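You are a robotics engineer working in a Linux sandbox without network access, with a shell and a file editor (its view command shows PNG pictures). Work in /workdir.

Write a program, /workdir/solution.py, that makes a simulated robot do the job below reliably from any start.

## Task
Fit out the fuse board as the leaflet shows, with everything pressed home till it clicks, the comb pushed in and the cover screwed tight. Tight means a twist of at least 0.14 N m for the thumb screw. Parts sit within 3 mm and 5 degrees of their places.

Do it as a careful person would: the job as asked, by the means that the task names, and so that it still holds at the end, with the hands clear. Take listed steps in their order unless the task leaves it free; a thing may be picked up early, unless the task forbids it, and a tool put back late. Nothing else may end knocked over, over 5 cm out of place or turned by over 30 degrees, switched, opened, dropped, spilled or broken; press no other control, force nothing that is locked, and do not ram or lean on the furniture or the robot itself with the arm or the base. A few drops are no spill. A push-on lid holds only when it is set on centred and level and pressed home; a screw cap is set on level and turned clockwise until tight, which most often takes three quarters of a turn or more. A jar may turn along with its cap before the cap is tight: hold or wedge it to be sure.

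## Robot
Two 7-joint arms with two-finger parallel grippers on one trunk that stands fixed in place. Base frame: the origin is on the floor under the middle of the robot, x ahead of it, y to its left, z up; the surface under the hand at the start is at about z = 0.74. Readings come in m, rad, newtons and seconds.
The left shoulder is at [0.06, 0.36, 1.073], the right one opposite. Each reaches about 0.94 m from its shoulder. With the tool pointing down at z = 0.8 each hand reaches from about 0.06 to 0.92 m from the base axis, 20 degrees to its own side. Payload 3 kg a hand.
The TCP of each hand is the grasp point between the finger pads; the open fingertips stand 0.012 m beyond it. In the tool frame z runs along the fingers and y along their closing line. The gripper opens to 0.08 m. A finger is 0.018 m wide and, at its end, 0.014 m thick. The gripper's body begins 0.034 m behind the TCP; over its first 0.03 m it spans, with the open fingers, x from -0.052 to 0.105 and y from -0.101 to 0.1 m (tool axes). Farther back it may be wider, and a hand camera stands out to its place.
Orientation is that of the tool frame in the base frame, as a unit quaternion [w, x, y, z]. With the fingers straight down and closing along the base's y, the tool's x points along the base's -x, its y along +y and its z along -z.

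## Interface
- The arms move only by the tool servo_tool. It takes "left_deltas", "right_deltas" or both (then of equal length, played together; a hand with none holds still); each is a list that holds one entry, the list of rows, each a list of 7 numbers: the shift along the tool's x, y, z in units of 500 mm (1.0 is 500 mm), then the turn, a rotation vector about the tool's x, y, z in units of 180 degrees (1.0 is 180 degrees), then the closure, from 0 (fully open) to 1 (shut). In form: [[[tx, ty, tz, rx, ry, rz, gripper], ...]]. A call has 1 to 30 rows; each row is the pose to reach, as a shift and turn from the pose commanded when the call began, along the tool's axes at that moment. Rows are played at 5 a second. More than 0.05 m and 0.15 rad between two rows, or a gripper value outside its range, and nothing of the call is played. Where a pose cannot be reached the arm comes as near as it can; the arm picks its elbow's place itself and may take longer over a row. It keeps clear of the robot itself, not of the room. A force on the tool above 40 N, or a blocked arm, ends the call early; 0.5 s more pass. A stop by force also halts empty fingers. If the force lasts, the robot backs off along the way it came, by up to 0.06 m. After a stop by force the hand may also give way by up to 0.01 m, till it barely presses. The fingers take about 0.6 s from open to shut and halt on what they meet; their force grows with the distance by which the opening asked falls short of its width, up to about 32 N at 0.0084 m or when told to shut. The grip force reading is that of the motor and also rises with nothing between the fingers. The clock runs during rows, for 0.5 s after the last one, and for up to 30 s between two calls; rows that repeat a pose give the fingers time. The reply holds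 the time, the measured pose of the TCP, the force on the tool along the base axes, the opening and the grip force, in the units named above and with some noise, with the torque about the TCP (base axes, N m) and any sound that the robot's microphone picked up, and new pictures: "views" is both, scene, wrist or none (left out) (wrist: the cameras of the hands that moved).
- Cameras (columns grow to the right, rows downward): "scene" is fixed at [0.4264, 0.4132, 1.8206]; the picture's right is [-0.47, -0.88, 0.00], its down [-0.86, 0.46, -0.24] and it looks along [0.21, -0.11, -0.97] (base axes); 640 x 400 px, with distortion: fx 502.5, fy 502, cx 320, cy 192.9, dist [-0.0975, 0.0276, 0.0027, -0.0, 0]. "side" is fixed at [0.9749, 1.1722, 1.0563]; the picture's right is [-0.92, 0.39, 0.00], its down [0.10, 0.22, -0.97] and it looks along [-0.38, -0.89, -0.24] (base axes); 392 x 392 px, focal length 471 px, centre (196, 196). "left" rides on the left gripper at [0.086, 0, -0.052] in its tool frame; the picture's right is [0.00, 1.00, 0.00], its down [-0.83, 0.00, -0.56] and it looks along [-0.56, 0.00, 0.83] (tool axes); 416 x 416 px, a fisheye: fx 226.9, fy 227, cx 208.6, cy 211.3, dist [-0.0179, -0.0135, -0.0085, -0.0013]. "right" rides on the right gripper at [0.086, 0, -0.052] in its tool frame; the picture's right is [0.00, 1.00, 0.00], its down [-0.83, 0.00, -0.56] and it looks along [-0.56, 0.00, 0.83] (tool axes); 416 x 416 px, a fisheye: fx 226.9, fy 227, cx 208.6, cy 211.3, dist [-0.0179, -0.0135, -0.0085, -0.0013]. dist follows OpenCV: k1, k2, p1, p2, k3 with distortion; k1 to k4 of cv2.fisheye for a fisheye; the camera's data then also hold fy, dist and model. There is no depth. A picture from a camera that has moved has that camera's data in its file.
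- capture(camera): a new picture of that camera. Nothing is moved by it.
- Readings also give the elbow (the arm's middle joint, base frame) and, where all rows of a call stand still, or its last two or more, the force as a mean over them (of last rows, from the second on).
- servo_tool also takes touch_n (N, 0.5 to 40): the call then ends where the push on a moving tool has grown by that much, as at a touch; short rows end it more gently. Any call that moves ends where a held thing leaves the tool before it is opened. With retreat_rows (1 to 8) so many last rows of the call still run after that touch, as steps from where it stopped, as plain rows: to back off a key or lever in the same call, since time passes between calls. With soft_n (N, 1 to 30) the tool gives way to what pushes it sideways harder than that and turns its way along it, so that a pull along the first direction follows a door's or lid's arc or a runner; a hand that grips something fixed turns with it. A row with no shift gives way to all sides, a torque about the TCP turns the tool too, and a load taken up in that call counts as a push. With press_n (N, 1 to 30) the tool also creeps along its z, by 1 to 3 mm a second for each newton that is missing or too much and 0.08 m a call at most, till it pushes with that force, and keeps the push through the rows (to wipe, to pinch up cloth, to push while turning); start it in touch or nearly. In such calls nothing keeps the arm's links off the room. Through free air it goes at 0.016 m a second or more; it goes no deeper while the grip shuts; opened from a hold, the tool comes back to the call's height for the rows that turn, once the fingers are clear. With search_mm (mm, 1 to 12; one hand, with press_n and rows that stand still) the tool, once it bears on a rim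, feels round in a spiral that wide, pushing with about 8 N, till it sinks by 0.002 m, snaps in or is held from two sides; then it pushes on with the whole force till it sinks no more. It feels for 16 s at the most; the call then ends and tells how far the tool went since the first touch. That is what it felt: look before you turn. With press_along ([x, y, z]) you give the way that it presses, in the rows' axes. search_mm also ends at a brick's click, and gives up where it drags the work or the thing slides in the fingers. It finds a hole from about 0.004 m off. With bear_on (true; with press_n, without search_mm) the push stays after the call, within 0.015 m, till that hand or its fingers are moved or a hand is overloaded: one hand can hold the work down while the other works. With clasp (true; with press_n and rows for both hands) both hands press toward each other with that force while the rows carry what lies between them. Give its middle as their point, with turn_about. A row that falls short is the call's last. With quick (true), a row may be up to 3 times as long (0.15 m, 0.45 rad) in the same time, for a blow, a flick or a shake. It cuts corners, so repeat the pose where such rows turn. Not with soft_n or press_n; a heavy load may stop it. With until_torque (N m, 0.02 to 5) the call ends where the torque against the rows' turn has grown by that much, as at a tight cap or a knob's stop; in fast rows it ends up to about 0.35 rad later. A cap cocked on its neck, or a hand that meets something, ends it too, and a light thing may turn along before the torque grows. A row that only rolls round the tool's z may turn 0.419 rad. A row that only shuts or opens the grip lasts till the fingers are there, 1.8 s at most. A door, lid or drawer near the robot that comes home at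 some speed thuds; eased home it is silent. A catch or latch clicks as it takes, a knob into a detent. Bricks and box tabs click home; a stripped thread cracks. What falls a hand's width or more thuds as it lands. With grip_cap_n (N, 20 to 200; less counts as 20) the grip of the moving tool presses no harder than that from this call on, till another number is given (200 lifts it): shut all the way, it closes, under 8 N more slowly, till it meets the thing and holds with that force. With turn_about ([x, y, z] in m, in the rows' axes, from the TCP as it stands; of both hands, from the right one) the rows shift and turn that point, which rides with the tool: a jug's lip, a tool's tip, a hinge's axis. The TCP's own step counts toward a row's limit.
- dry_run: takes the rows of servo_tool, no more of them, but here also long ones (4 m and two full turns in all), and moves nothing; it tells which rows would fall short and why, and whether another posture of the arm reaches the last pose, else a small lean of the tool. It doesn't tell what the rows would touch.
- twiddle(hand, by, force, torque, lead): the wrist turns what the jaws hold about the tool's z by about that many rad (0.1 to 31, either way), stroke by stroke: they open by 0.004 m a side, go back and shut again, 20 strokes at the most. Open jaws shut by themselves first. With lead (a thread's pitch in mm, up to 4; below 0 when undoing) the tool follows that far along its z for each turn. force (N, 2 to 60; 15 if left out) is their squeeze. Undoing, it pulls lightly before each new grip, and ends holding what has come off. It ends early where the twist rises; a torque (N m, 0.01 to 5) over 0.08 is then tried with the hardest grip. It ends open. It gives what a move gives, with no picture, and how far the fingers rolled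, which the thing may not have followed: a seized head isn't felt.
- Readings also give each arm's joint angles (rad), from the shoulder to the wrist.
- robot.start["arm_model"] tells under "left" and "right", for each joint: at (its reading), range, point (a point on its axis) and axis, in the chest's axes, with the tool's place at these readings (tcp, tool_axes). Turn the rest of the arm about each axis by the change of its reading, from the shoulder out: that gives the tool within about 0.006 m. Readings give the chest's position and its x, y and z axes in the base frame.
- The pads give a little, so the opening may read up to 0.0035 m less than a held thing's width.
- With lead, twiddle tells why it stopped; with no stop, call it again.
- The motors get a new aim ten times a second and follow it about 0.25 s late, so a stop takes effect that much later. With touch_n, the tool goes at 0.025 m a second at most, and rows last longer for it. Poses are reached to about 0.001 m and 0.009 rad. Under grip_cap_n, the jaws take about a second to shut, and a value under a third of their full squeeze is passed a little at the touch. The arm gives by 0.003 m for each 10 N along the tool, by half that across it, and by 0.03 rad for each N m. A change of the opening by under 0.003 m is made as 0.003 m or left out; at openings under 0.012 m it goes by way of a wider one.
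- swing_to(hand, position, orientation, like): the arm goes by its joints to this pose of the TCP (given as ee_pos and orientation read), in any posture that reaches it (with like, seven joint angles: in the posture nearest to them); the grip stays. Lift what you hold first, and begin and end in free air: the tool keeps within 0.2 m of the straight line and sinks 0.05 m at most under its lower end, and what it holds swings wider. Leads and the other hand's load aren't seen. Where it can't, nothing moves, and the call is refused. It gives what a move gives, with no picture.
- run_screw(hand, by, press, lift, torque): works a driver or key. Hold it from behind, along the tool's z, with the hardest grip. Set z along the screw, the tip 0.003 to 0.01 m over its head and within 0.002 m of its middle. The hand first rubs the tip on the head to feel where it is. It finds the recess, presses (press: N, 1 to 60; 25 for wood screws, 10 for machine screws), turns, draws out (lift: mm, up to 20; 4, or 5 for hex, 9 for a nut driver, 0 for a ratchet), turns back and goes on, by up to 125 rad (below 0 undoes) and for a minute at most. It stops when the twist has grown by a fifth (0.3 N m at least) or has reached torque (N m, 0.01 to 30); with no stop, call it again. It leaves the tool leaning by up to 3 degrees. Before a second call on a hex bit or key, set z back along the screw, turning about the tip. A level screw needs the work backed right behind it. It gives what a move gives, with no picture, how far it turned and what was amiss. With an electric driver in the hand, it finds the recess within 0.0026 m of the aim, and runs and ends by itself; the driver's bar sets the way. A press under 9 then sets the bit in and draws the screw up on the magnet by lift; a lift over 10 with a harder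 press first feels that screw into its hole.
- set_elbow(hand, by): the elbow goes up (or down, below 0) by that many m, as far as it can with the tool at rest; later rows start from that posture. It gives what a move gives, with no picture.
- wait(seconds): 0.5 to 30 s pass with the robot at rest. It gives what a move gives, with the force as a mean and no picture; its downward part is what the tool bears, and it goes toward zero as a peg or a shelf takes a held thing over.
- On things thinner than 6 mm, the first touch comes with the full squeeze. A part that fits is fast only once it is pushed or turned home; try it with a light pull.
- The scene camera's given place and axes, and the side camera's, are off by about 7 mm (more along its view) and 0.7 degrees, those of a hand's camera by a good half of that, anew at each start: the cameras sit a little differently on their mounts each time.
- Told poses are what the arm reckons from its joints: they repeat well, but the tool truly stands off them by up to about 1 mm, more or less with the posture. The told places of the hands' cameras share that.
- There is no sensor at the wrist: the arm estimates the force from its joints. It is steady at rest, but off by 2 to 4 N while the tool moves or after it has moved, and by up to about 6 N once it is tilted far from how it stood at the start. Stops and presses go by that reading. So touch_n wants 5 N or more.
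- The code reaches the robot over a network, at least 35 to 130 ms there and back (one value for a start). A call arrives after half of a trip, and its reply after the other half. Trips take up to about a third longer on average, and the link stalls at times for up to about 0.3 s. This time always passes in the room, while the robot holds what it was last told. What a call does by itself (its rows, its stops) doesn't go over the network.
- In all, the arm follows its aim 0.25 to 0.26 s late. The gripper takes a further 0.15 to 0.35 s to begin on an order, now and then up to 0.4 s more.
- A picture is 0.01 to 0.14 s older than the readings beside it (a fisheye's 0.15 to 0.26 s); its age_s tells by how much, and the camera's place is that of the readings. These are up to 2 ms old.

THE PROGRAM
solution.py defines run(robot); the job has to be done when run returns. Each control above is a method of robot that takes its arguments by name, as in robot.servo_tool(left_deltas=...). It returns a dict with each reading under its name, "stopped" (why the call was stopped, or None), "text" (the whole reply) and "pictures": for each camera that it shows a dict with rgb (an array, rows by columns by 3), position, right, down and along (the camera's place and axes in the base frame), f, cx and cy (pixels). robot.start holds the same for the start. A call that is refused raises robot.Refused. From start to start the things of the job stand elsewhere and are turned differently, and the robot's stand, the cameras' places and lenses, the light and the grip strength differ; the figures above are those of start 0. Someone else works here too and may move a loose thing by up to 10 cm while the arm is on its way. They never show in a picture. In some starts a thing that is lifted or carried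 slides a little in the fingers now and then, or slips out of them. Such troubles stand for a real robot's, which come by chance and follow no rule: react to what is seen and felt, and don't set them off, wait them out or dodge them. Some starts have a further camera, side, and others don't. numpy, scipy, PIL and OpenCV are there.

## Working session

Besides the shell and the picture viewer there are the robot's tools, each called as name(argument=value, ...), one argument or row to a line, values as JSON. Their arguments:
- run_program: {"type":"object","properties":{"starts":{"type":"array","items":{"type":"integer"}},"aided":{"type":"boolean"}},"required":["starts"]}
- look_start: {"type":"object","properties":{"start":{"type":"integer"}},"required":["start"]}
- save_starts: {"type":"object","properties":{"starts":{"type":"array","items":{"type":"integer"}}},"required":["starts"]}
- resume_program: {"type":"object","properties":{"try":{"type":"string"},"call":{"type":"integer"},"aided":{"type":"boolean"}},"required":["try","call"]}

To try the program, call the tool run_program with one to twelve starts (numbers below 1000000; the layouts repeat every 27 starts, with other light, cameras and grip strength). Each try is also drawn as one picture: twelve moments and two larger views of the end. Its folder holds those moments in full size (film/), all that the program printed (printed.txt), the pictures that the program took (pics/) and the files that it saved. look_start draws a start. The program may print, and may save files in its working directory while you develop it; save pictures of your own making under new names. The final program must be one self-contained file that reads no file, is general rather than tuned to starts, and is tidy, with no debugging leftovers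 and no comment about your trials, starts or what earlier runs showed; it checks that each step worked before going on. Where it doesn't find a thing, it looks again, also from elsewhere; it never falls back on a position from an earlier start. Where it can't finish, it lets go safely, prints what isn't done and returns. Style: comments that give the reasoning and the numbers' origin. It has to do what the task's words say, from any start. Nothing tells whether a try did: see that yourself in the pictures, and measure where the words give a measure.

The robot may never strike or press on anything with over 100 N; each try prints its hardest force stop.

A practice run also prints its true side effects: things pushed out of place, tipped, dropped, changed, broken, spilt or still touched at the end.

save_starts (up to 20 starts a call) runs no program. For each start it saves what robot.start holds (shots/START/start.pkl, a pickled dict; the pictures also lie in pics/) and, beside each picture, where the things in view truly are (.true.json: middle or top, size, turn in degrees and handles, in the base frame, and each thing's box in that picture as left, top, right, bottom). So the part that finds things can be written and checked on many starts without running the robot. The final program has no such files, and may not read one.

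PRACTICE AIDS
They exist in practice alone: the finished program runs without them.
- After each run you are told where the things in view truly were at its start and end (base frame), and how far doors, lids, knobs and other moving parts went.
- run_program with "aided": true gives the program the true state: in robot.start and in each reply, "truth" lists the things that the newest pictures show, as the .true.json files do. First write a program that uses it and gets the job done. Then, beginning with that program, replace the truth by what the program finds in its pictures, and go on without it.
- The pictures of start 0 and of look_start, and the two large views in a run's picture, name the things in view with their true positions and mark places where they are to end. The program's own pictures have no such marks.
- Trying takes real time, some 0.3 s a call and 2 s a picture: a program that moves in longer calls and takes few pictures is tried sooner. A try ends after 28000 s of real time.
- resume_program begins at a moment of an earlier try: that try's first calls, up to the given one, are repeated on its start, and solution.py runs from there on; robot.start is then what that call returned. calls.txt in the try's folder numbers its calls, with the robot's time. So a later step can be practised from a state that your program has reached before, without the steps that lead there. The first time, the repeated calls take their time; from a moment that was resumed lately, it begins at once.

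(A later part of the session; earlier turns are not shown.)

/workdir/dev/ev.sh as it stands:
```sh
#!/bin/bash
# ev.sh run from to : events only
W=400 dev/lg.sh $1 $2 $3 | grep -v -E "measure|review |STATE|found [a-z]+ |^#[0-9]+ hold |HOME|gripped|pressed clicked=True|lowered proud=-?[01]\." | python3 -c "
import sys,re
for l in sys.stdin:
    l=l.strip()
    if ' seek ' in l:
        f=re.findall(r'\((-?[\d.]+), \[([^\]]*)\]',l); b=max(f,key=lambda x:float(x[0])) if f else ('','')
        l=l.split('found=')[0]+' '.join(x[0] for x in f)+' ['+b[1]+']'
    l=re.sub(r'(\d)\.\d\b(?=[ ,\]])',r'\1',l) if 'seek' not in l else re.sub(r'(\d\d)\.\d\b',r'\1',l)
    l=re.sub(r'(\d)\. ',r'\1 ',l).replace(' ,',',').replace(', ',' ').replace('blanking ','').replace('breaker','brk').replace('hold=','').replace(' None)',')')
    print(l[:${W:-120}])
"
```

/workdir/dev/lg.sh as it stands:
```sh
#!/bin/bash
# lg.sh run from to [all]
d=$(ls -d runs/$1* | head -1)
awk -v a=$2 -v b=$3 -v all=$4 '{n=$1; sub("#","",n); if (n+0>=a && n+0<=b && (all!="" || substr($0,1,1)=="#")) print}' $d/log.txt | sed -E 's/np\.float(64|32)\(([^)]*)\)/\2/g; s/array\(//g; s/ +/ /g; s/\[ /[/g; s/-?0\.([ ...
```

run_program(
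  starts=[27,28,29,30,31,32,33,34],
)

```text
start 27: the program ran to its end; ended at 3530 s after 647 calls; force stops 1, the hardest at 40 N; side effects: none; picture: runs/030_start27/film.png
truly, at the start (base frame, m): fuse board box middle [0.682, 0.245, 0.771], turned -140.0 degrees; comb busbar middle [0.517, 0.317, 0.748], turned -125.0 degrees; cable entry plate middle [0.564, 0.456, 0.753], turned -135.0 degrees; cable entry plate middle [0.583, 0.407, 0.753], turned -134.0 degrees; fuse board cover middle [0.913, 0.468, 0.763], turned -132.0 degrees; red main switch middle [0.603, -0.042, 0.778], turned -117.0 degrees; blue residual current switch middle [0.571, 0.092, 0.778], turned -140.0 degrees; yellow twenty-five amp breaker middle [0.425, 0.069, 0.778], turned -129.0 degrees; blue twenty amp breaker middle [0.502, 0.18, 0.778], turned -132.0 degrees; grey sixteen amp breaker middle [0.389, -0.031, 0.778], turned -149.0 degrees; grey sixteen amp breaker middle [0.473, 0.157, 0.778], turned -135.0 degrees; red ten amp breaker middle [0.515, 0.044, 0.778], turned -134.0 degrees; green six amp breaker middle [0.51, -0.07, 0.778], turned -169.0 degrees; blue neutral bar middle [0.379, 0.27, 0.752], turned -134.0 degrees; green earth bar middle [0.318, 0.084, 0.752], turned -106.0 degrees; blanking plug middle [0.67, 0.487, 0.748], turned -116.0 degrees
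truly, at the end (base frame, m): fuse board box middle [0.688, 0.299, 0.771], turned -142.0 degrees; comb busbar middle [0.657, 0.327, 0.774], turned -142.0 degrees; cable entry plate middle [0.785, 0.257, 0.761], turned -142.0 degrees; cable entry plate middle [0.707, 0.195, 0.761], turned -142.0 degrees; fuse board cover middle [0.688, 0.3, 0.797], turned -142.0 degrees; red main switch middle [0.758, 0.354, 0.785], turned -142.0 degrees; blue residual current switch middle [0.73, 0.332, 0.785], turned -142.0 degrees; yellow twenty-five amp breaker middle [0.709, 0.316, 0.785], turned -142.0 degrees; blue twenty amp breaker middle [0.695, 0.305, 0.785], turned -142.0 degrees; grey sixteen amp breaker middle [0.667, 0.283, 0.785], turned -142.0 degrees; grey sixteen amp breaker middle [0.681, 0.294, 0.785], turned -142.0 degrees; red ten amp breaker middle [0.653, 0.272, 0.785], turned -142.0 degrees; green six amp breaker middle [0.639, 0.261, 0.785], turned -142.0 degrees; blue neutral bar middle [0.769, 0.28, 0.756], turned 38.0 degrees; green earth bar middle [0.688, 0.215, 0.756], turned 38.0 degrees; blanking plug middle [0.624, 0.25, 0.808], turned 38.0 degrees
#647 !! END [] real 3755 setbacks 11

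start 28: the program ran to its end; ended at 1649 s after 489 calls; force stops 1, the hardest at 40 N; side effects: none; picture: runs/030_start28/film.png
truly, at the start (base frame, m): fuse board box middle [0.697, 0.218, 0.771], turned -133.0 degrees; comb busbar middle [0.549, 0.28, 0.748], turned -129.0 degrees; cable entry plate middle [0.507, 0.377, 0.753], turned -141.0 degrees; cable entry plate middle [0.575, 0.388, 0.753], turned -141.0 degrees; fuse board cover middle [0.921, 0.432, 0.763], turned -137.0 degrees; red main switch middle [0.562, -0.013, 0.778], turned -157.0 degrees; blue residual current switch middle [0.615, 0.045, 0.778], turned -134.0 degrees; yellow twenty-five amp breaker middle [0.408, 0.072, 0.778], turned -144.0 degrees; blue twenty amp breaker middle [0.53, 0.162, 0.778], turned -134.0 degrees; grey sixteen amp breaker middle [0.386, -0.01, 0.778], turned -153.0 degrees; grey sixteen amp breaker middle [0.458, 0.161, 0.778], turned -119.0 degrees; red ten amp breaker middle [0.444, 0.094, 0.778], turned -135.0 degrees; green six amp breaker middle [0.484, -0.036, 0.778], turned -138.0 degrees; blue neutral bar middle [0.468, 0.287, 0.752], turned -140.0 degrees; green earth bar middle [0.321, 0.1, 0.752], turned -160.0 degrees; blanking plug middle [0.66, 0.397, 0.748], turned -160.0 degrees
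truly, at the end (base frame, m): fuse board box middle [0.673, 0.233, 0.771], turned -134.0 degrees; comb busbar middle [0.639, 0.254, 0.774], turned -134.0 degrees; cable entry plate middle [0.706, 0.131, 0.761], turned -134.0 degrees; cable entry plate middle [0.775, 0.204, 0.761], turned -134.0 degrees; fuse board cover middle [0.673, 0.233, 0.797], turned -134.0 degrees; red main switch middle [0.735, 0.297, 0.785], turned -134.0 degrees; blue residual current switch middle [0.71, 0.271, 0.785], turned -134.0 degrees; yellow twenty-five amp breaker middle [0.692, 0.252, 0.785], turned -134.0 degrees; blue twenty amp breaker middle [0.68, 0.239, 0.785], turned -134.0 degrees; grey sixteen amp breaker middle [0.667, 0.226, 0.785], turned -134.0 degrees; grey sixteen amp breaker middle [0.655, 0.213, 0.785], turned -134.0 degrees; red ten amp breaker middle [0.643, 0.201, 0.785], turned -134.0 degrees; green six amp breaker middle [0.63, 0.188, 0.785], turned -134.0 degrees; blue neutral bar middle [0.757, 0.225, 0.756], turned -134.0 degrees; green earth bar middle [0.685, 0.15, 0.756], turned -134.0 degrees; blanking plug middle [0.605, 0.163, 0.808], turned 46.0 degrees
#489 !! END [] real 1858 setbacks 0

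start 29: the program ran to its end; ended at 2831 s after 560 calls; force stops 0; side effects: none; picture: runs/030_start29/film.png
truly, at the start (base frame, m): fuse board box middle [0.702, 0.245, 0.771], turned -147.0 degrees; comb busbar middle [0.552, 0.341, 0.748], turned -115.0 degrees; cable entry plate middle [0.599, 0.477, 0.753], turned -134.0 degrees; cable entry plate middle [0.661, 0.425, 0.753], turned -134.0 degrees; fuse board cover middle [0.927, 0.495, 0.763], turned -134.0 degrees; red main switch middle [0.567, -0.027, 0.778], turned -141.0 degrees; blue residual current switch middle [0.611, 0.059, 0.778], turned -159.0 degrees; yellow twenty-five amp breaker middle [0.399, 0.071, 0.778], turned -136.0 degrees; blue twenty amp breaker middle [0.51, 0.177, 0.778], turned -145.0 degrees; grey sixteen amp breaker middle [0.361, 0.016, 0.778], turned -136.0 degrees; grey sixteen amp breaker middle [0.486, 0.123, 0.778], turned -129.0 degrees; red ten amp breaker middle [0.435, 0.09, 0.778], turned -140.0 degrees; green six amp breaker middle [0.46, -0.074, 0.778], turned -160.0 degrees; blue neutral bar middle [0.427, 0.248, 0.752], turned -143.0 degrees; green earth bar middle [0.309, 0.172, 0.752], turned -142.0 degrees; blanking plug middle [0.659, 0.499, 0.748], turned -135.0 degrees
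truly, at the end (base frame, m): fuse board box middle [0.678, 0.267, 0.771], turned -148.0 degrees; comb busbar middle [0.649, 0.296, 0.774], turned -148.0 degrees; cable entry plate middle [0.685, 0.161, 0.761], turned 32.0 degrees; cable entry plate middle [0.77, 0.215, 0.761], turned -148.0 degrees; fuse board cover middle [0.678, 0.266, 0.797], turned -148.0 degrees; red main switch middle [0.753, 0.314, 0.785], turned -148.0 degrees; blue residual current switch middle [0.723, 0.295, 0.785], turned -148.0 degrees; yellow twenty-five amp breaker middle [0.7, 0.281, 0.785], turned -148.0 degrees; blue twenty amp breaker middle [0.685, 0.271, 0.785], turned -148.0 degrees; grey sixteen amp breaker middle [0.67, 0.262, 0.785], turned -148.0 degrees; grey sixteen amp breaker middle [0.655, 0.252, 0.785], turned -147.0 degrees; red ten amp breaker middle [0.64, 0.243, 0.785], turned -147.0 degrees; green six amp breaker middle [0.625, 0.233, 0.785], turned -148.0 degrees; blue neutral bar middle [0.757, 0.239, 0.756], turned -148.0 degrees; green earth bar middle [0.669, 0.183, 0.756], turned -148.0 degrees; blanking plug middle [0.595, 0.214, 0.808], turned 32.0 degrees
#560 !! END [] real 3021 setbacks 5

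start 30: the program ran to its end; ended at 3786 s after 966 calls; force stops 0; side effects: none; picture: runs/030_start30/film.png
truly, at the start (base frame, m): fuse board box middle [0.728, 0.247, 0.771], turned -135.0 degrees; comb busbar middle [0.56, 0.296, 0.748], turned -150.0 degrees; cable entry plate middle [0.559, 0.411, 0.753], turned -158.0 degrees; cable entry plate middle [0.638, 0.414, 0.753], turned -143.0 degrees; fuse board cover middle [0.928, 0.475, 0.763], turned -134.0 degrees; red main switch middle [0.568, 0.044, 0.778], turned -157.0 degrees; blue residual current switch middle [0.612, 0.101, 0.778], turned -143.0 degrees; yellow twenty-five amp breaker middle [0.401, 0.086, 0.778], turned -140.0 degrees; blue twenty amp breaker middle [0.503, 0.195, 0.778], turned -158.0 degrees; grey sixteen amp breaker middle [0.442, -0.054, 0.778], turned -127.0 degrees; grey sixteen amp breaker middle [0.488, 0.125, 0.778], turned -128.0 degrees; red ten amp breaker middle [0.431, 0.118, 0.778], turned -132.0 degrees; green six amp breaker middle [0.476, 0.003, 0.778], turned -166.0 degrees; blue neutral bar middle [0.434, 0.235, 0.752], turned -153.0 degrees; green earth bar middle [0.319, 0.151, 0.752], turned -113.0 degrees; blanking plug middle [0.667, 0.502, 0.748], turned -128.0 degrees
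truly, at the end (base frame, m): fuse board box middle [0.69, 0.266, 0.771], turned -137.0 degrees; comb busbar middle [0.656, 0.29, 0.774], turned -136.0 degrees; cable entry plate middle [0.717, 0.163, 0.761], turned -137.0 degrees; cable entry plate middle [0.79, 0.232, 0.761], turned -137.0 degrees; fuse board cover middle [0.69, 0.266, 0.797], turned -137.0 degrees; red main switch middle [0.755, 0.326, 0.785], turned -137.0 degrees; blue residual current switch middle [0.729, 0.302, 0.785], turned -137.0 degrees; yellow twenty-five amp breaker middle [0.71, 0.284, 0.785], turned -137.0 degrees; blue twenty amp breaker middle [0.697, 0.272, 0.784], turned -137.0 degrees; grey sixteen amp breaker middle [0.684, 0.26, 0.785], turned -136.0 degrees; grey sixteen amp breaker middle [0.671, 0.247, 0.785], turned -136.0 degrees; red ten amp breaker middle [0.658, 0.235, 0.785], turned -137.0 degrees; green six amp breaker middle [0.645, 0.223, 0.785], turned -137.0 degrees; blue neutral bar middle [0.773, 0.253, 0.756], turned -137.0 degrees; green earth bar middle [0.697, 0.182, 0.756], turned -137.0 degrees; blanking plug middle [0.619, 0.199, 0.808], turned 43.0 degrees
#966 !! END ['thumb screw 4'] real 3746 setbacks 9

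start 31: the program ran to its end; ended at 1699 s after 524 calls; force stops 1, the hardest at 73 N; side effects: none; picture: runs/030_start31/film.png
truly, at the start (base frame, m): fuse board box middle [0.707, 0.226, 0.771], turned -137.0 degrees; comb busbar middle [0.532, 0.334, 0.748], turned -140.0 degrees; cable entry plate middle [0.588, 0.318, 0.753], turned -114.0 degrees; cable entry plate middle [0.667, 0.383, 0.753], turned -104.0 degrees; fuse board cover middle [0.949, 0.456, 0.763], turned -134.0 degrees; red main switch middle [0.568, -0.023, 0.778], turned -170.0 degrees; blue residual current switch middle [0.614, 0.048, 0.778], turned -135.0 degrees; yellow twenty-five amp breaker middle [0.398, 0.079, 0.778], turned -142.0 degrees; blue twenty amp breaker middle [0.525, 0.16, 0.778], turned -135.0 degrees; grey sixteen amp breaker middle [0.431, -0.052, 0.778], turned -153.0 degrees; grey sixteen amp breaker middle [0.51, 0.121, 0.778], turned -136.0 degrees; red ten amp breaker middle [0.457, 0.098, 0.778], turned -114.0 degrees; green six amp breaker middle [0.477, -0.025, 0.778], turned -135.0 degrees; blue neutral bar middle [0.453, 0.337, 0.752], turned -134.0 degrees; green earth bar middle [0.366, 0.235, 0.752], turned -128.0 degrees; blanking plug middle [0.794, 0.5, 0.748], turned -136.0 degrees
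truly, at the end (base frame, m): fuse board box middle [0.686, 0.24, 0.771], turned -136.0 degrees; comb busbar middle [0.651, 0.262, 0.774], turned -136.0 degrees; cable entry plate middle [0.787, 0.208, 0.761], turned 44.0 degrees; cable entry plate middle [0.714, 0.138, 0.761], turned 44.0 degrees; fuse board cover middle [0.685, 0.24, 0.797], turned -136.0 degrees; red main switch middle [0.749, 0.302, 0.785], turned -136.0 degrees; blue residual current switch middle [0.724, 0.277, 0.785], turned -136.0 degrees; yellow twenty-five amp breaker middle [0.705, 0.258, 0.785], turned -136.0 degrees; blue twenty amp breaker middle [0.692, 0.246, 0.785], turned -135.0 degrees; grey sixteen amp breaker middle [0.679, 0.234, 0.785], turned -136.0 degrees; grey sixteen amp breaker middle [0.666, 0.221, 0.785], turned -136.0 degrees; red ten amp breaker middle [0.654, 0.209, 0.785], turned -135.0 degrees; green six amp breaker middle [0.641, 0.196, 0.785], turned -136.0 degrees; blue neutral bar middle [0.769, 0.229, 0.756], turned 44.0 degrees; green earth bar middle [0.694, 0.156, 0.756], turned 44.0 degrees; blanking plug middle [0.615, 0.171, 0.808], turned -136.0 degrees
#524 !! END [] real 1855 setbacks 1

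start 32: the program ran to its end; ended at 1964 s after 788 calls; force stops 0; side effects: none; picture: runs/030_start32/film.png
truly, at the start (base frame, m): fuse board box middle [0.694, 0.239, 0.771], turned -134.0 degrees; comb busbar middle [0.53, 0.277, 0.748], turned -140.0 degrees; cable entry plate middle [0.568, 0.455, 0.753], turned -138.0 degrees; cable entry plate middle [0.578, 0.384, 0.753], turned -141.0 degrees; fuse board cover middle [0.922, 0.465, 0.763], turned -119.0 degrees; red main switch middle [0.604, -0.055, 0.778], turned -153.0 degrees; blue residual current switch middle [0.581, 0.101, 0.778], turned -127.0 degrees; yellow twenty-five amp breaker middle [0.533, 0.05, 0.778], turned -144.0 degrees; blue twenty amp breaker middle [0.491, 0.188, 0.778], turned -137.0 degrees; grey sixteen amp breaker middle [0.398, 0.081, 0.778], turned -129.0 degrees; grey sixteen amp breaker middle [0.457, 0.149, 0.778], turned -136.0 degrees; red ten amp breaker middle [0.421, 0.12, 0.778], turned -142.0 degrees; green six amp breaker middle [0.528, -0.102, 0.778], turned -122.0 degrees; blue neutral bar middle [0.446, 0.321, 0.752], turned -140.0 degrees; green earth bar middle [0.315, 0.187, 0.752], turned -144.0 degrees; blanking plug middle [0.688, 0.473, 0.748], turned -155.0 degrees
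truly, at the end (base frame, m): fuse board box middle [0.69, 0.239, 0.771], turned -133.0 degrees; comb busbar middle [0.655, 0.261, 0.774], turned -134.0 degrees; cable entry plate middle [0.725, 0.139, 0.761], turned -133.0 degrees; cable entry plate middle [0.793, 0.212, 0.761], turned -133.0 degrees; fuse board cover middle [0.69, 0.239, 0.797], turned -133.0 degrees; red main switch middle [0.751, 0.304, 0.785], turned -133.0 degrees; blue residual current switch middle [0.727, 0.278, 0.785], turned -133.0 degrees; yellow twenty-five amp breaker middle [0.709, 0.259, 0.785], turned -133.0 degrees; blue twenty amp breaker middle [0.696, 0.246, 0.785], turned -133.0 degrees; grey sixteen amp breaker middle [0.684, 0.233, 0.785], turned -133.0 degrees; grey sixteen amp breaker middle [0.672, 0.22, 0.785], turned -133.0 degrees; red ten amp breaker middle [0.66, 0.207, 0.785], turned -133.0 degrees; green six amp breaker middle [0.648, 0.194, 0.785], turned -133.0 degrees; blue neutral bar middle [0.774, 0.232, 0.756], turned -133.0 degrees; green earth bar middle [0.703, 0.156, 0.756], turned 47.0 degrees; blanking plug middle [0.624, 0.168, 0.808], turned -133.0 degrees
#788 !! END ['thumb screw 3'] real 1993 setbacks 15

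start 33: the program ran to its end; ended at 1472 s after 662 calls; force stops 0; side effects: none; picture: runs/030_start33/film.png
truly, at the start (base frame, m): fuse board box middle [0.702, 0.26, 0.771], turned -140.0 degrees; comb busbar middle [0.532, 0.333, 0.748], turned -130.0 degrees; cable entry plate middle [0.628, 0.495, 0.753], turned -122.0 degrees; cable entry plate middle [0.648, 0.437, 0.753], turned -109.0 degrees; fuse board cover middle [0.902, 0.488, 0.763], turned -135.0 degrees; red main switch middle [0.541, 0.025, 0.778], turned -113.0 degrees; blue residual current switch middle [0.597, 0.074, 0.778], turned -124.0 degrees; yellow twenty-five amp breaker middle [0.402, 0.085, 0.778], turned -133.0 degrees; blue twenty amp breaker middle [0.517, 0.193, 0.778], turned -120.0 degrees; grey sixteen amp breaker middle [0.362, -0.006, 0.778], turned -104.0 degrees; grey sixteen amp breaker middle [0.482, 0.14, 0.778], turned -135.0 degrees; red ten amp breaker middle [0.442, 0.12, 0.778], turned -139.0 degrees; green six amp breaker middle [0.53, -0.052, 0.778], turned -130.0 degrees; blue neutral bar middle [0.43, 0.306, 0.752], turned -134.0 degrees; green earth bar middle [0.291, 0.149, 0.752], turned -115.0 degrees; blanking plug middle [0.689, 0.477, 0.748], turned -135.0 degrees
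truly, at the end (base frame, m): fuse board box middle [0.694, 0.277, 0.771], turned -136.0 degrees; comb busbar middle [0.66, 0.3, 0.774], turned -137.0 degrees; cable entry plate middle [0.795, 0.243, 0.761], turned -136.0 degrees; cable entry plate middle [0.722, 0.175, 0.761], turned -136.0 degrees; fuse board cover middle [0.692, 0.277, 0.807], turned -136.0 degrees; red main switch middle [0.758, 0.338, 0.785], turned -137.0 degrees; blue residual current switch middle [0.732, 0.313, 0.785], turned -137.0 degrees; yellow twenty-five amp breaker middle [0.713, 0.295, 0.785], turned -137.0 degrees; blue twenty amp breaker middle [0.7, 0.283, 0.785], turned -137.0 degrees; grey sixteen amp breaker middle [0.674, 0.258, 0.785], turned -137.0 degrees; grey sixteen amp breaker middle [0.687, 0.271, 0.785], turned -137.0 degrees; red ten amp breaker middle [0.661, 0.246, 0.785], turned -137.0 degrees; green six amp breaker middle [0.648, 0.234, 0.785], turned -137.0 degrees; blue neutral bar middle [0.777, 0.265, 0.756], turned -136.0 degrees; green earth bar middle [0.701, 0.193, 0.756], turned 44.0 degrees; blanking plug middle [0.689, 0.477, 0.748], turned -135.0 degrees
#662 !! END ['cover'] real 1479 setbacks 31

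start 34: the program ran to its end; ended at 1605 s after 514 calls; force stops 0; side effects: none; picture: runs/030_start34/film.png
truly, at the start (base frame, m): fuse board box middle [0.695, 0.261, 0.771], turned -138.0 degrees; comb busbar middle [0.531, 0.303, 0.748], turned -139.0 degrees; cable entry plate middle [0.626, 0.44, 0.753], turned -147.0 degrees; cable entry plate middle [0.651, 0.403, 0.753], turned -135.0 degrees; fuse board cover middle [0.931, 0.49, 0.763], turned -133.0 degrees; red main switch middle [0.586, -0.042, 0.778], turned -121.0 degrees; blue residual current switch middle [0.594, 0.081, 0.778], turned -140.0 degrees; yellow twenty-five amp breaker middle [0.513, 0.032, 0.778], turned -109.0 degrees; blue twenty amp breaker middle [0.499, 0.187, 0.778], turned -131.0 degrees; grey sixteen amp breaker middle [0.391, 0.089, 0.778], turned -134.0 degrees; grey sixteen amp breaker middle [0.474, 0.159, 0.778], turned -135.0 degrees; red ten amp breaker middle [0.437, 0.122, 0.778], turned -139.0 degrees; green six amp breaker middle [0.503, -0.064, 0.778], turned -134.0 degrees; blue neutral bar middle [0.467, 0.312, 0.752], turned -145.0 degrees; green earth bar middle [0.334, 0.032, 0.752], turned -136.0 degrees; blanking plug middle [0.671, 0.49, 0.748], turned -127.0 degrees
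truly, at the end (base frame, m): fuse board box middle [0.685, 0.252, 0.771], turned -139.0 degrees; comb busbar middle [0.653, 0.278, 0.774], turned -139.0 degrees; cable entry plate middle [0.709, 0.149, 0.761], turned -139.0 degrees; cable entry plate middle [0.784, 0.216, 0.761], turned -139.0 degrees; fuse board cover middle [0.684, 0.252, 0.797], turned -139.0 degrees; red main switch middle [0.751, 0.311, 0.785], turned -139.0 degrees; blue residual current switch middle [0.725, 0.288, 0.785], turned -139.0 degrees; yellow twenty-five amp breaker middle [0.705, 0.27, 0.785], turned -138.0 degrees; blue twenty amp breaker middle [0.691, 0.258, 0.785], turned -138.0 degrees; grey sixteen amp breaker middle [0.664, 0.235, 0.785], turned -139.0 degrees; grey sixteen amp breaker middle [0.678, 0.246, 0.785], turned -139.0 degrees; red ten amp breaker middle [0.651, 0.223, 0.785], turned -139.0 degrees; green six amp breaker middle [0.638, 0.211, 0.785], turned -139.0 degrees; blue neutral bar middle [0.767, 0.237, 0.756], turned 41.0 degrees; blanking plug middle [0.611, 0.187, 0.808], turned 41.0 degrees; blanking plug middle [0.624, 0.199, 0.808], turned -139.0 degrees
#514 !! END [] real 1778 setbacks 5
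```

```bash
cd /workdir; sed -i 's/grep -v -E "measure|/grep -v -E "newest|twist|lent m|touch tool|confirm|measure|/' dev/ev.sh; for s in 27 29 31 34; do echo == $s; grep -E '!!' runs/030_start$s/log.txt | cut -c1-130; done; echo; echo == 33; W=130 dev/ev.sh 030_start33 280 480
```

```text
== 27
#306 !! cover has slid in the fingers
#439 !! thumb screw 2 turns without getting tight
#456 !! thumb screw 2 has slid in the fingers
#459 !! box is not where it was
#463 !! part has slipped out of the fingers
#494 !! thumb screw 2 turns without getting tight
#514 !! thumb screw 2 turns without getting tight
#534 !! thumb screw 2 turns without getting tight
#551 !! thumb screw 2 has slid in the fingers
#553 !! part has slipped out of the fingers
#573 !! thumb screw 2 turns without getting tight
#647 !! END [] real 3755 setbacks 11
== 29
#302 !! cover has slid in the fingers
#398 !! thumb screw 1 turns without getting tight
#504 !! thumb screw 4 turns without getting tight
#524 !! thumb screw 4 turns without getting tight
#544 !! thumb screw 4 turns without getting tight
#560 !! END [] real 3021 setbacks 5
== 31
#84 !! earth bar did not go home
#524 !! END [] real 1855 setbacks 1
== 34
#302 !! cover has slid in the fingers
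#311 !! cover did not go in
#314 !! cover has slid in the fingers
#323 !! cover did not go in
#326 !! part has slipped out of the fingers
#514 !! END [] real 1778 setbacks 5

== 33
#283 plan comb (3 [0 -6 24 179 0 15]) 22 0)
#303 pushed at=[0 25 5 0 0 -0]
#306 plan cover (1 [118 0 50 127 -127 0 ]) 26 0)
#319 !! cover has slid in the fingers
#326 lowered proud=8.75 entry=[0 0 0 0 0 0] at=[0 0 9 0 0 -0]
#327 !! cover has slid in the fingers
#334 lowered proud=22.47 entry=[0 0 0 0 0 0] at=[-0 0 23 0 0 0 ]
#337 felt proud=3.85 at=[-2 -0 10 1 1 2]
#337 !! cover did not go in
#344 lowered proud=27.87 entry=[0 0 0 0 0 0] at=[0 0 29 -0 0 -0]
#347 felt proud=21.81 at=[0 4 23 -0 0 0]
#347 !! cover did not go in
#359 set down cover at=[452 90 739 -0 0 134]
#361 plan cover (0 [118 0 48 -127 127 0 ]) 26 0)
#378 lowered proud=14.92 entry=[0 0 0 0 0 0] at=[-0 -0 17 0 0 0]
#379 !! cover has slid in the fingers
#386 lowered proud=17.41 entry=[0 0 0 0 0 0] at=[-0 1 18 -0 0 -0]
#387 !! cover has slid in the fingers
#394 lowered proud=13.66 entry=[0 0 0 0 0 0] at=[-0 -1 15 0 0 0]
#395 !! cover has slid in the fingers
#402 lowered proud=16.72 entry=[0 0 0 0 0 0] at=[0 0 17 0 0 -0]
#405 felt proud=2.21 at=[-2 -2 9 3 0 1]
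#412 !! box is not where it was
#419 seek cover 1.1 [693 278 783 2.0 -4.1 -137]
#419 plan cover (0 [118 0 48 125 -125 3]) 26 0)
#423 !! box is not where it was
#429 plan cover (0 [118 0 48 125 -125 3]) 26 0)
#433 !! box is not where it was
#439 plan cover (0 [118 0 48 125 -125 3]) 26 0)
#443 !! box is not where it was
#449 plan cover (0 [118 0 48 125 -125 3]) 26 0)
#453 !! box is not where it was
#459 plan cover (0 [118 0 48 125 -125 3]) 26 0)
#463 !! box is not where it was
#469 plan cover (0 [118 0 48 125 -125 3]) 26 0)
#473 !! box is not where it was
#479 plan cover (0 [118 0 48 125 -125 3]) 26 0)
```

```bash
cd /workdir; W=200 dev/lg.sh 030_start33 306 347 all | grep -v -E "STATE|twist"; ls runs/030_start33 | grep -E "fit_03(1|2|3|4)"
```

```text
#306 measure box m1.12 e0.48 [-0.4 1. 0 0 0 -0.1]
#306 newest m1.12 e0.48 sees=1
#306 measure comb m1.3 e0.67 [-0.3 -0.5 0 0 0 0 ]
#306 newest m1.3 e0.67 sees=1
#306 confirm comb offset=[-0.3 -0.5 0 0 0 0 ]
#306 HOME comb 
#306 plan cover hold=(1.0, [118.8, 0 , 50.5, 127.3, -127.3, 0 ]), 26, 0, None)
 307 servo l t575 p[616.2 210.7 871.3] f[-1.2 1.5 2. ] o39.7 j[0 0 -0.7] 
 309 servo l t577 p[774.2 334.1 869.7] f[-1. 2. 0.3] o39.7 j[-0.1 0.1 -0.9] 
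#310 measure box m0.99 e0.37 [-2.3 -2.8 0 0 0 0.4]
#310 newest m1.17 e0.49 sees=1
 311 servo l t580 p[819.5 405.3 846.6] f[0.3 0.8 1. ] o25.8 j[-0.1 0.1 -0.9] 
#312 measure cover m1.65 e0.79 [1.6 -1.5 0 0 0 0.1]
#312 newest m1.65 e0.79 sees=1
 313 servo l t582 touch_n=8 p[818.2 404.6 816.5] f[-0.6 1. -0.1] o25.8 j[-0.1 0.1 -0.9] 
#314 measure cover m1.53 e0.68 [0.2 0.4 0 0 0 0 ]
#314 newest m1.46 e0.62 sees=1
 315 servo l t584 touch_n=8 p[817.5 405.8 790.2] f[0.2 1. 0.9] o25.8 j[-0.1 0.1 -0.9] 
 316 servo l t585 p[817.5 406. 790.2] f[-0.3 0.9 0.8] o11.9 j[-0.1 0.1 -0.9] 
#316 gripped left opening=11.9 width=11.7 force=[-0.4 1. 0.8]
 317 servo l t587 p[817. 404.9 886. ] f[0.5 1.1 -1.7] o11.9 j[-0.1 0.1 -0.9] 
 318 servo l t590 p[608.6 194.2 884.4] f[-0.3 0.8 -2.9] o11.9 j[0 0 -0.6] 
#319 hold cover gain=0.44 e0.7 [-1.1 0.9 -0.5 1.8 0 1.1]
#319 !! cover has slid in the fingers
 320 servo l t591 p[608.7 194.6 890.7] f[-0.2 1.6 -2.9] o11.9 j[-0.1 0 -0.6] 
 321 servo l t592 p[606.8 194.7 884.9] f[0.9 2.2 -2.2] o11.9 j[-0.1 0 -0.6] 
#322 hold cover gain=0.44 e0.7 [0 -0.2 -0.2 0 0 0.1]
 323 servo l t595 touch_n=8 p[606.9 195. 856.8] f[0 0.8 -2.9] o11.9 j[-0.1 0 -0.6] 
#324 hold cover gain=0.46 e0.69 [0 0 0 0 0.3 -0.1]
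 325 servo l t596 touch_n=8 p[607.5 194. 856.7] f[0.5 0.8 -2.9] o11.9 j[-0.1 0 -0.6] 
 326 servo l t598 touch_n=6 p[606.2 194.7 832.6] f[-0.4 0 -1. ] o11.9 j[-0.1 0 -0.6] ['row 1 : TOUCH;']
#326 lowered proud=8.75 entry=[0 0 0 0 0 0] at=[0.3 0 9.6 0.1 0.3 -0.2]
#327 hold cover gain=0.42 e0.67 [0.4 0.1 -0.4 -0.4 -5.4 -0.2]
#327 !! cover has slid in the fingers
 328 servo l t601 p[607.2 194.3 894. ] f[0.7 1. -3. ] o11.9 j[-0.1 0 -0.6] 
 329 servo l t602 p[606.2 195.1 884.2] f[1. -0.4 -2.3] o11.9 j[-0.1 -0.1 -0.5] 
#330 hold cover gain=0.47 e0.68 [-0.1 0.1 0.5 0.4 -0.2 0.1]
 331 servo l t604 touch_n=8 p[607.3 193.8 856.3] f[0.3 -0.2 -2.9] o11.9 j[-0.1 -0.1 -0.5] 
#332 hold cover gain=0.47 e0.69 [0.1 0.1 0 0 0.2 0 ]
 333 servo l t605 touch_n=8 p[607.7 194.5 857.5] f[-0.2 -0.8 -2.6] o11.9 j[-0.1 -0.1 -0.5] 
 334 servo l t607 touch_n=6 p[607.2 194.1 846.7] f[-0.4 2.6 -2.5] o11.9 j[-0.1 -0.1 -0.5] ['row 1 : TOUCH;']
#334 lowered proud=22.47 entry=[0 0 0 0 0 0] at=[-0.5 0.5 23.7 0.2 0.4 0 ]
#335 hold cover gain=0.48 e0.69 [0.2 0 0 -0.8 -1.7 -0.1]
 336 servo l t626 press_n=8 search_mm=2.5 p[609.7 191.5 830.3] f[0.4 0.1 5.3] o11.9 j[-0.1 -0.1 -0.4] ['the left tool went since the first touch: [0.0021, -0.0018, -0.0028]']
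 337 servo l t626 p[609.7 191.5 830.3] f[3.2 5. 2.6] o11.9 j[-0.1 -0.1 -0.5] 
#337 felt proud=3.85 at=[-2. -0.1 10.2 1.4 1.8 2.3]
#337 !! cover did not go in
 338 servo l t628 p[608.5 190.2 885.4] f[0 0.2 -2. ] o11.9 j[-0.1 -0.1 -0.4] 
 339 servo l t629 p[606.2 194.3 885.1] f[1.2 0.3 -1.9] o11.9 j[-0.1 -0.1 -0.5] 
#340 hold cover gain=0.48 e0.69 [-0.1 0 0.2 0.6 -1.6 0.1]
 341 servo l t631 touch_n=8 p[607.9 194. 856.5] f[1.3 1.1 -1.6] o11.9 j[-0.1 -0.1 -0.5] 
#342 hold cover gain=0.46 e0.69 [0.4 -0.2 -0.3 0.1 -0.3 0 ]
 343 servo l t632 touch_n=8 p[607.3 193.6 856.3] f[0.9 1.5 -1.4] o11.9 j[-0.1 -0.1 -0.5] 
 344 servo l t634 touch_n=6 p[607.2 192.8 851.9] f[0.9 0.7 -2.2] o11.9 j[-0.1 -0.1 -0.5] ['row 1 : TOUCH;']
#344 lowered proud=27.87 entry=[0 0 0 0 0 0] at=[0.3 0.8 29.4 -0.2 0.6 -0.1]
#345 hold cover gain=0.48 e0.71 [0 0.1 -0.3 0.5 -0.4 -0.1]
 346 servo l t641 press_n=8 search_mm=2.5 p[610.4 188.5 846.2] f[1.4 0.2 5.5] o11.9 j[-0.1 -0.1 -0.4] ['the left tool went since the first touch: [0.0022, -0.0047, -0.0059]', 'row 2 : it sank and bear
 347 servo l t642 p[610.6 188.5 846.5] f[-0.4 -0.5 -2. ] o11.9 j[-0.1 -0.1 -0.4] 
#347 felt proud=21.81 at=[0.4 4.8 23.7 -0.8 0.3 0.4]
#347 !! cover did not go in
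fit_0310_095.jpg
fit_0312_096.jpg
fit_0314_097.jpg
fit_0319_098.jpg
fit_0322_099.jpg
fit_0324_100.jpg
fit_0327_101.jpg
fit_0330_102.jpg
fit_0332_103.jpg
fit_0335_104.jpg
fit_0340_105.jpg
fit_0342_106.jpg
fit_0345_107.jpg
```

```bash
cd /workdir; W=230 dev/lg.sh 030_start29 378 412 all | grep -v -E "STATE|twist"
```

```text
 378 servo l t683 p[825.2 252.5 867.1] f[1.6 -0.6 0.7] o18.4 j[0.1 -0.1 -0.8] 
 379 servo l t684 p[825.3 253.8 867.1] f[1. 0 1.2] o18.4 j[0.1 -0.1 -0.8] 
#380 hold thumb screw 1 gain=0.18 e0.62 [2.1 -0.2 -1.1 0.1 -1.4 -0.1]
#380 measure box m1.62 e0.76 [0 0.2 0 0 0 0.1]
#380 newest m1.62 e0.76 sees=1
 381 servo l t687 touch_n=8 p[825.1 252.6 840.2] f[1.8 -0.1 3.1] o18.4 j[0.1 -0.1 -0.8] 
#382 hold thumb screw 1 gain=0.35 e0.68 [2.6 -0.1 -0.9 0 -1. 0 ]
#382 measure box m1.59 e0.73 [0 0 0 0 0 0]
#382 newest m1.55 e0.68 sees=1
 383 servo l t689 touch_n=8 p[825. 252.8 839.1] f[0.9 1.3 2.3] o18.4 j[0.1 -0.1 -0.8] 
 384 servo l t691 touch_n=6 p[825. 252.6 826. ] f[1.7 -0.8 2.3] o18.4 j[0.1 -0.1 -0.8] ['row 2 : TOUCH;']
#384 lowered proud=0.29 entry=[0 0 4.2 0 0 0 ] at=[0.4 0.2 0.3 0 0 0 ]
 385 servo l t692 p[825. 252.6 826. ] f[1.3 -0.6 1.9] o24.4 j[0.1 -0.1 -0.8] 
 386 servo l t693 p[825. 252.7 849.7] f[0.6 -0.6 1.3] o24.4 j[0.1 -0.1 -0.8] 
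 387 servo l t697 p[824.2 254.8 849.6] f[-0.3 -0.8 2. ] o27.6 j[0.3 -0.3 -2.3] 
#388 measure box m1.32 e0.56 [1.2 0.6 0 0 0 -0.1]
#388 newest m1.32 e0.56 sees=1
#388 measure thumb screw 1 m1.4 e0.71 [-1.2 0.2 0 0 0 0.3]
#388 newest m1.4 e0.71 sees=1
#388 confirm thumb screw 1 offset=[-1.2 0.2 4.2 0 0 0.3]
 389 servo l t699 touch_n=8 p[823.9 252.9 826.9] f[1.4 -0.7 3. ] o27.6 j[0.3 -0.3 -2.3] 
 390 twidd l t760 by=25 torque=0.2 lead=0.7 p[824.2 254.1 825.7] f[0.7 0 1. ] o31.0 j[0.5 -0.5 -3.3] ['fingers rolled: 16.755', 'strokes: 6']
 391 twidd l t819 by=25 torque=0.2 lead=0.7 p[823.7 253. 826.5] f[1.4 -1.4 0.9] o30.8 j[0.5 -0.5 -3.3] ['fingers rolled: 15.708', 'strokes: 6']
 394 twidd l t977 by=25 torque=0.2 lead=0.7 p[823.3 252.1 830.2] f[0.5 -0.8 1.9] o29.6 j[0.3 -0.3 -1.7] ['fingers rolled: 14.521', 'strokes: 9']
 396 twidd l t1066 by=25 torque=0.2 lead=0.7 p[821.3 255.2 831.2] f[1. -1.8 1.6] o30.6 j[1.2 -1.2 -3.7] ['fingers rolled: 6.65', 'strokes: 9']
 398 servo l t1124 p[822.5 254.8 850.3] f[2. -0.5 0.4] o30.0 j[1.1 -1.1 -1.7] 
#398 !! thumb screw 1 turns without getting tight
 399 servo l t1125 p[822.4 255.2 865.9] f[1.1 -1.4 2.4] o30.0 j[1.1 -1.1 -1.7] 
 400 servo l t1128 p[843.4 281.6 900.7] f[1.5 -1.1 1.4] o30.0 j[0.6 -0.6 -2.1] 
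 402 servo l t1132 p[791.2 288.9 900.3] f[1. -1.3 2. ] o30.0 j[0.4 -0.4 -0.7] 
 404 servo l t1136 p[777. 236.5 899.3] f[1.2 0.1 1.9] o30.0 j[0.2 -0.2 0.7] 
#405 review box m1.48
#405 seek thumb screw 1 found=[(1.0, [821.2, 253.2, 788.5, -1.7, -1.9, -179.4])]
 406 servo l t1150 p[807.9 249. 863.2] f[0.4 -0.8 1.7] o27.0 j[0.5 -0.5 -1.3] 
 407 servo l t1153 p[822. 254.2 847.4] f[0.8 -0.6 2.5] o27.0 j[0.6 -0.6 -2.2] 
#408 measure box m1.26 e0.53 [1. 0.3 0 0 0 0.1]
#408 newest m1.26 e0.53 sees=1
#408 measure thumb screw 1 m1.42 e0.73 [-0.6 -0.6 0 0 0 -1.7]
#408 newest m1.42 e0.73 sees=1
#408 confirm thumb screw 1 offset=[0 0.3 -0.9 0 -1.6 26.4]
 409 servo l t1155 touch_n=8 p[819.9 253.6 823.7] f[0.5 -0.3 2.4] o27.0 j[0.6 -0.6 -2.2] 
 412 servo l t1182 p[820.7 254.4 846.8] f[1.9 0 -0.2] o30.0 j[0.7 -0.7 -3. ] 
```

```bash
cd /workdir; for s in 28 31 34 29 27; do echo == $s; grep -E "twidd|!! thumb|HOME thumb" runs/030_start$s/log.txt | sed -E "s/by=25 torque=0.2 lead=0.7 //; s/twidd l //; s/ +/ /g; s/f\[[^]]*\] //; s/'fingers rolled: /r/; s/'strokes: /s/; s/j\[[^]]*\]//" | cut -c1-150 | head -34; done
```

```text
== 28
 402 t805 p[820.8 260.2 825. ] o30.9  [r17.104', s6']
 403 t865 p[819.9 258.4 823.2] o30.9  [r15.708', s6']
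 404 t908 p[819.9 257.6 823.1] o30.7  [r4.992', s5', 'stopped: the twist at the wrist rose to the torque asked for']
 405 t922 p[819.7 257.9 823.1] o30.9  [r0.384', s2', 'stopped: the twist at the wrist rose to the torque asked for']
#406 HOME thumb screw 1 
 427 t1029 p[535.9 202.7 823. ] o29.9  [r17.628', s7']
 428 t1090 p[535. 202.6 821.2] o30.9  [r15.708', s6']
 429 t1131 p[534.9 202.8 820.6] o30.7  [r4.102', s5', 'stopped: the twist at the wrist rose to the torque asked for']
 430 t1160 p[534.9 202.8 820.8] o29.9  [r3.037', s4', 'stopped: the twist at the wrist rose to the torque asked for']
 431 t1175 p[535.2 202.8 820.9] o30.9  [r0.628', s2', 'stopped: the twist at the wrist rose to the torque asked for']
#432 HOME thumb screw 2 
 456 t1286 p[652.2 88.7 824.4] o31.2  [r17.628', s7']
 457 t1346 p[651.4 88.4 822.4] o31.2  [r15.708', s6']
 458 t1388 p[651.3 87.9 822.8] o30.4  [r4.538', s5', 'stopped: the twist at the wrist rose to the torque asked for']
 459 t1403 p[651.8 88.5 823. ] o30.9  [r0.75', s2', 'stopped: the twist at the wrist rose to the torque asked for']
#460 HOME thumb screw 3 
 484 t1527 p[696.4 375.8 824.4] o30.9  [r17.104', s6']
 485 t1587 p[695.7 375.3 822.7] o30.9  [r15.708', s6']
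 486 t1629 p[695.2 375. 822.5] o30.7  [r4.992', s5', 'stopped: the twist at the wrist rose to the torque asked for']
 487 t1643 p[695.3 375.3 822.6] o29.9  [r0.663', s2', 'stopped: the twist at the wrist rose to the torque asked for']
#488 HOME thumb screw 4 
== 31
 439 t882 p[829.6 263.7 824.3] o30.7  [r16.93', s6']
 440 t944 p[829.9 263.8 823.5] o30.0  [r15.708', s6']
 441 t980 p[829.7 263.3 823.5] o31.1  [r5.184', s4', 'stopped: the twist at the wrist rose to the torque asked for']
 442 t993 p[829.4 262.8 823.5] o31.1  [r0.035', s2', 'stopped: the twist at the wrist rose to the torque asked for']
#443 HOME thumb screw 1 
 467 t1097 p[544.2 217.2 825. ] o30.0  [r17.628', s7']
 468 t1158 p[544. 217.6 822.9] o31.1  [r15.708', s6']
 469 t1201 p[543.8 217.3 822.4] o30.7  [r4.084', s5', 'stopped: the twist at the wrist rose to the torque asked for']
 470 t1214 p[543.9 217.4 822.4] o30.0  [r0.367', s2', 'stopped: the twist at the wrist rose to the torque asked for']
#471 HOME thumb screw 2 
 492 t1318 p[659.2 97.8 824.3] o31.1  [r17.628', s7']
 493 t1379 p[659. 98.1 822.3] o31.1  [r15.708', s6']
 494 t1414 p[658.8 97.7 822.3] o31.1  [r4.538', s4', 'stopped: the twist at the wrist rose to the torque asked for']
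 495 t1457 p[659.2 98.7 823.4] o31.1  [r6.144', s5', 'stopped: the twist at the wrist rose to the torque asked for']
 496 t1472 p[659.1 98.4 823.4] o31.1  [r0.733', s2', 'stopped: the twist at the wrist rose to the torque asked for']
#497 HOME thumb screw 3 
 519 t1576 p[711.8 381.2 826.4] o31.1  [r17.104', s6']
 520 t1637 p[711.9 381.1 825.9] o31.1  [r15.708', s6']
 521 t1681 p[712.1 380.6 824.7] o30.7  [r4.992', s5', 'stopped: the twist at the wrist rose to the torque asked for']
 522 t1694 p[711.7 380.4 824.8] o31.1  [r0.401', s2', 'stopped: the twist at the wrist rose to the torque asked for']
#523 HOME thumb screw 4 
== 34
 429 t835 p[830.9 269.8 824.3] o31.1  [r16.93', s6']
 430 t895 p[830.8 270. 822.7] o30.9  [r15.708', s6']
 431 t937 p[830.9 269.7 822.5] o30.8  [r4.992', s5', 'stopped: the twist at the wrist rose to the torque asked for']
 432 t949 p[831. 270. 822.5] o30.9  [r0.035', s2', 'stopped: the twist at the wrist rose to the torque asked for']
#433 HOME thumb screw 1 
 454 t1055 p[543.8 237.5 823.7] o31.1  [r17.628', s7']
 455 t1115 p[543.3 237.4 821.5] o30.9  [r15.533', s6']
 456 t1149 p[543.1 237. 821. ] o31.1  [r4.538', s4', 'stopped: the twist at the wrist rose to the torque asked for']
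 457 t1162 p[543. 237.2 821.1] o31.1  [r0.017', s2', 'stopped: the twist at the wrist rose to the torque asked for']
#458 HOME thumb screw 2 
 482 t1276 p[651.9 112.5 824. ] o31.1  [r17.453', s7']
 483 t1336 p[650.8 112.4 821.6] o31.1  [r15.708', s6']
 484 t1370 p[650.9 112.6 820.8] o31.1  [r4.538', s4', 'stopped: the twist at the wrist rose to the torque asked for']
 485 t1383 p[650.9 112.7 820.9] o31.1  [r0.297', s2', 'stopped: the twist at the wrist rose to the torque asked for']
#486 HOME thumb screw 3 
 509 t1485 p[718.6 392.2 824.6] o31.1  [r17.104', s6']
 510 t1545 p[718.2 392.3 823.2] o31.1  [r15.533', s6']
 511 t1587 p[718. 391.4 821.9] o30.8  [r4.992', s5', 'stopped: the twist at the wrist rose to the torque asked for']
 512 t1600 p[717.8 391.5 822. ] o31.1  [r0.017', s2', 'stopped: the twist at the wrist rose to the torque asked for']
#513 HOME thumb screw 4 
== 29
 390 t760 p[824.2 254.1 825.7] o31.0  [r16.755', s6']
 391 t819 p[823.7 253. 826.5] o30.8  [r15.708', s6']
 392 t862 p[823.8 252.3 827.2] o30.2  [r5.445', s5', 'stopped: the twist at the wrist rose to the torque asked for']
 393 t896 p[823.3 252.6 827.6] o29.6  [r2.897', s5', 'stopped: the twist at the wrist rose to the torque asked for']
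 394 t977 p[823.3 252.1 830.2] o29.6  [r14.521', s9']
 395 t1003 p[823.5 251.6 830. ] o29.6  [r2.182', s4', 'stopped: the twist at the wrist rose to the torque asked for']
 396 t1066 p[821.3 255.2 831.2] o30.6  [r6.65', s9']
 397 t1122 p[822.6 255.2 830.5] o30.0  [r0.838', s8', 'stopped: the twist at the wrist rose to the torque asked for']
#398 !! thumb screw 1 turns without getting tight
 410 t1168 p[820.1 253.8 823.7] o30.8  [r0.367', s2', 'stopped: the twist at the wrist rose to the torque asked for']
 411 t1181 p[820.5 254.3 823.7] o30.0  [r0.367', s2', 'stopped: the twist at the wrist rose to the torque asked for']
#413 HOME thumb screw 1 
 438 t1292 p[532.9 265.6 827.4] o31.0  [r17.279', s7']
 439 t1351 p[531.3 265.3 828.1] o30.8  [r15.708', s6']
 440 t1394 p[531.3 264.9 827.9] o30.4  [r5.445', s5', 'stopped: the twist at the wrist rose to the torque asked for']
 441 t1427 p[531.3 265.2 828.3] o30.4  [r1.99', s5', 'stopped: the twist at the wrist rose to the torque asked for']
#442 HOME thumb screw 2 
 466 t1546 p[624.9 129.6 826.8] o30.0  [r17.453', s7']
 467 t1606 p[624.1 129.2 829. ] o30.8  [r15.708', s6']
 468 t1647 p[623.7 129.8 829.2] o30.2  [r4.555', s5', 'stopped: the twist at the wrist rose to the torque asked for']
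 469 t1729 p[623.4 129.7 829.2] o29.6  [r10.28', s10', 'stopped: the twist at the wrist rose to the torque asked for']
 470 t1785 p[623. 130.4 829.7] o30.4  [r7.784', s7', 'stopped: the twist at the wrist rose to the torque asked for']
 471 t1828 p[622.5 130.5 830.5] o30.4  [r4.835', s5', 'stopped: the twist at the wrist rose to the torque asked for']
 472 t1858 p[623.4 130.3 830.1] o30.4  [r1.379', s3', 'stopped: the twist at the wrist rose to the torque asked for']
#473 HOME thumb screw 3 
 496 t1961 p[729.9 398.5 827. ] o31.0  [r16.93', s6']
 497 t2022 p[729.8 398.4 827.9] o30.8  [r15.708', s6']
 498 t2065 p[729.4 398.2 828.1] o30.4  [r5.271', s5', 'stopped: the twist at the wrist rose to the torque asked for']
 499 t2144 p[734. 397.4 832.8] o0.0  [r12.881', s8', 'stopped: the grip shut on nothing']
 500 t2146 p[734. 397.4 832.8] o0.0  [r0.0', s0', 'stopped: the jaws are shut, and hold nothing']
 501 t2148 p[734. 397.4 832.8] o0.0  [r0.0', s0', 'stopped: the jaws are shut, and hold nothing']
 502 t2150 p[734. 397.4 832.8] o0.0  [r0.0', s0', 'stopped: the jaws are shut, and hold nothing']
 503 t2152 p[734. 397.4 832.8] o0.0  [r0.0', s0', 'stopped: the jaws are shut, and hold nothing']
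#504 !! thumb screw 4 turns without getting tight
== 27
 403 t757 p[806.4 272.8 825.3] o29.8  [r16.93', s6']
 404 t817 p[806.3 273.4 823.2] o30.0  [r15.708', s6']
 405 t860 p[806.5 273.1 822.5] o30.7  [r4.992', s5', 'stopped: the twist at the wrist rose to the torque asked for']
 406 t872 p[806.3 272.7 822.2] o30.7  [r0.035', s2', 'stopped: the twist at the wrist rose to the torque asked for']
#407 HOME thumb screw 1 
 431 t977 p[517.4 257.2 825.9] o31.0  [r17.453', s7']
 432 t1037 p[516.2 256.5 824.4] o31.0  [r15.708', s6']
 433 t1072 p[515.3 255.5 824. ] o31.0  [r4.8', s4', 'stopped: the twist at the wrist rose to the torque asked for']
 434 t1109 p[514.8 255. 824.6] o31.0  [r2.513', s5', 'stopped: the twist at the wrist rose to the torque asked for']
 435 t1181 p[514.3 256.5 828.6] o30.6  [r15.027', s8']
 436 t1231 p[514.1 255.2 830.8] o30.3  [r7.348', s5', 'stopped: the twist at the wrist rose to the torque asked for']
 437 t1265 p[511.4 257.3 830.4] o29.5  [r3.159', s4', 'stopped: the twist at the wrist rose to the torque asked for']
 438 t1297 p[511.4 257.9 831. ] o30.4  [r2.356', s4', 'stopped: the twist at the wrist rose to the torque asked for']
#439 !! thumb screw 2 turns without getting tight
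#456 !! thumb screw 2 has slid in the fingers
 486 t1424 p[552.8 290.4 824.4] o31.0  [r1.169', s2', 'stopped: the twist at the wrist rose to the torque asked for']
 487 t1464 p[551.1 288.7 825.4] o30.7  [r4.974', s4', 'stopped: the twist at the wrist rose to the torque asked for']
 488 t1529 p[550.9 290.2 829.5] o29.8  [r15.184', s7']
 489 t1595 p[550.5 289.7 830.6] o30.3  [r8.29', s7', 'stopped: the twist at the wrist rose to the torque asked for']
 490 t1654 p[549.8 290.6 833.4] o0.0  ['stopped: the force on the tool passed its limit at 40 N (the readings are from after the stop); the commanded 
 491 t1656 p[550. 290.6 834.2] o0.0  [r0.0', s0', 'stopped: the jaws are shut, and hold nothing']
 492 t1658 p[550. 290.6 834.2] o0.0  [r0.0', s0', 'stopped: the jaws are shut, and hold nothing']
 493 t1660 p[550. 290.6 834.2] o0.0  [r0.0', s0', 'stopped: the jaws are shut, and hold nothing']
#494 !! thumb screw 2 turns without getting tight
 506 t1753 p[550.4 292.8 824.8] o29.8  [r5.969', s7']
 507 t1823 p[549.3 290.1 827.7] o30.6  [r9.861', s8']
 508 t1893 p[549.8 292.9 830.4] o29.7  [r13.282', s7']
 509 t1938 p[549.9 291.6 830.3] o30.3  [r4.555', s4', 'stopped: the twist at the wrist rose to the torque asked for']
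 510 t2008 p[550. 291.2 831.5] o29.7  [r15.01', s7']
 511 t2038 p[551.6 289.9 830.2] o30.4  [r0.733', s2', 'stopped: the twist at the wrist rose to the torque asked for']
 512 t2074 p[550.9 289.3 830.5] o30.4  [r4.451', s4', 'stopped: the twist at the wrist rose to the torque asked for']
 513 t2109 p[550.6 290.1 830.5] o30.4  [r4.294', s4', 'stopped: the twist at the wrist rose to the torque asked for']
#514 !! thumb screw 2 turns without getting tight
 526 t2168 p[549.6 290.4 824.7] o31.0  [r2.199', s5', 'stopped: the twist at the wrist rose to the torque asked for']
```

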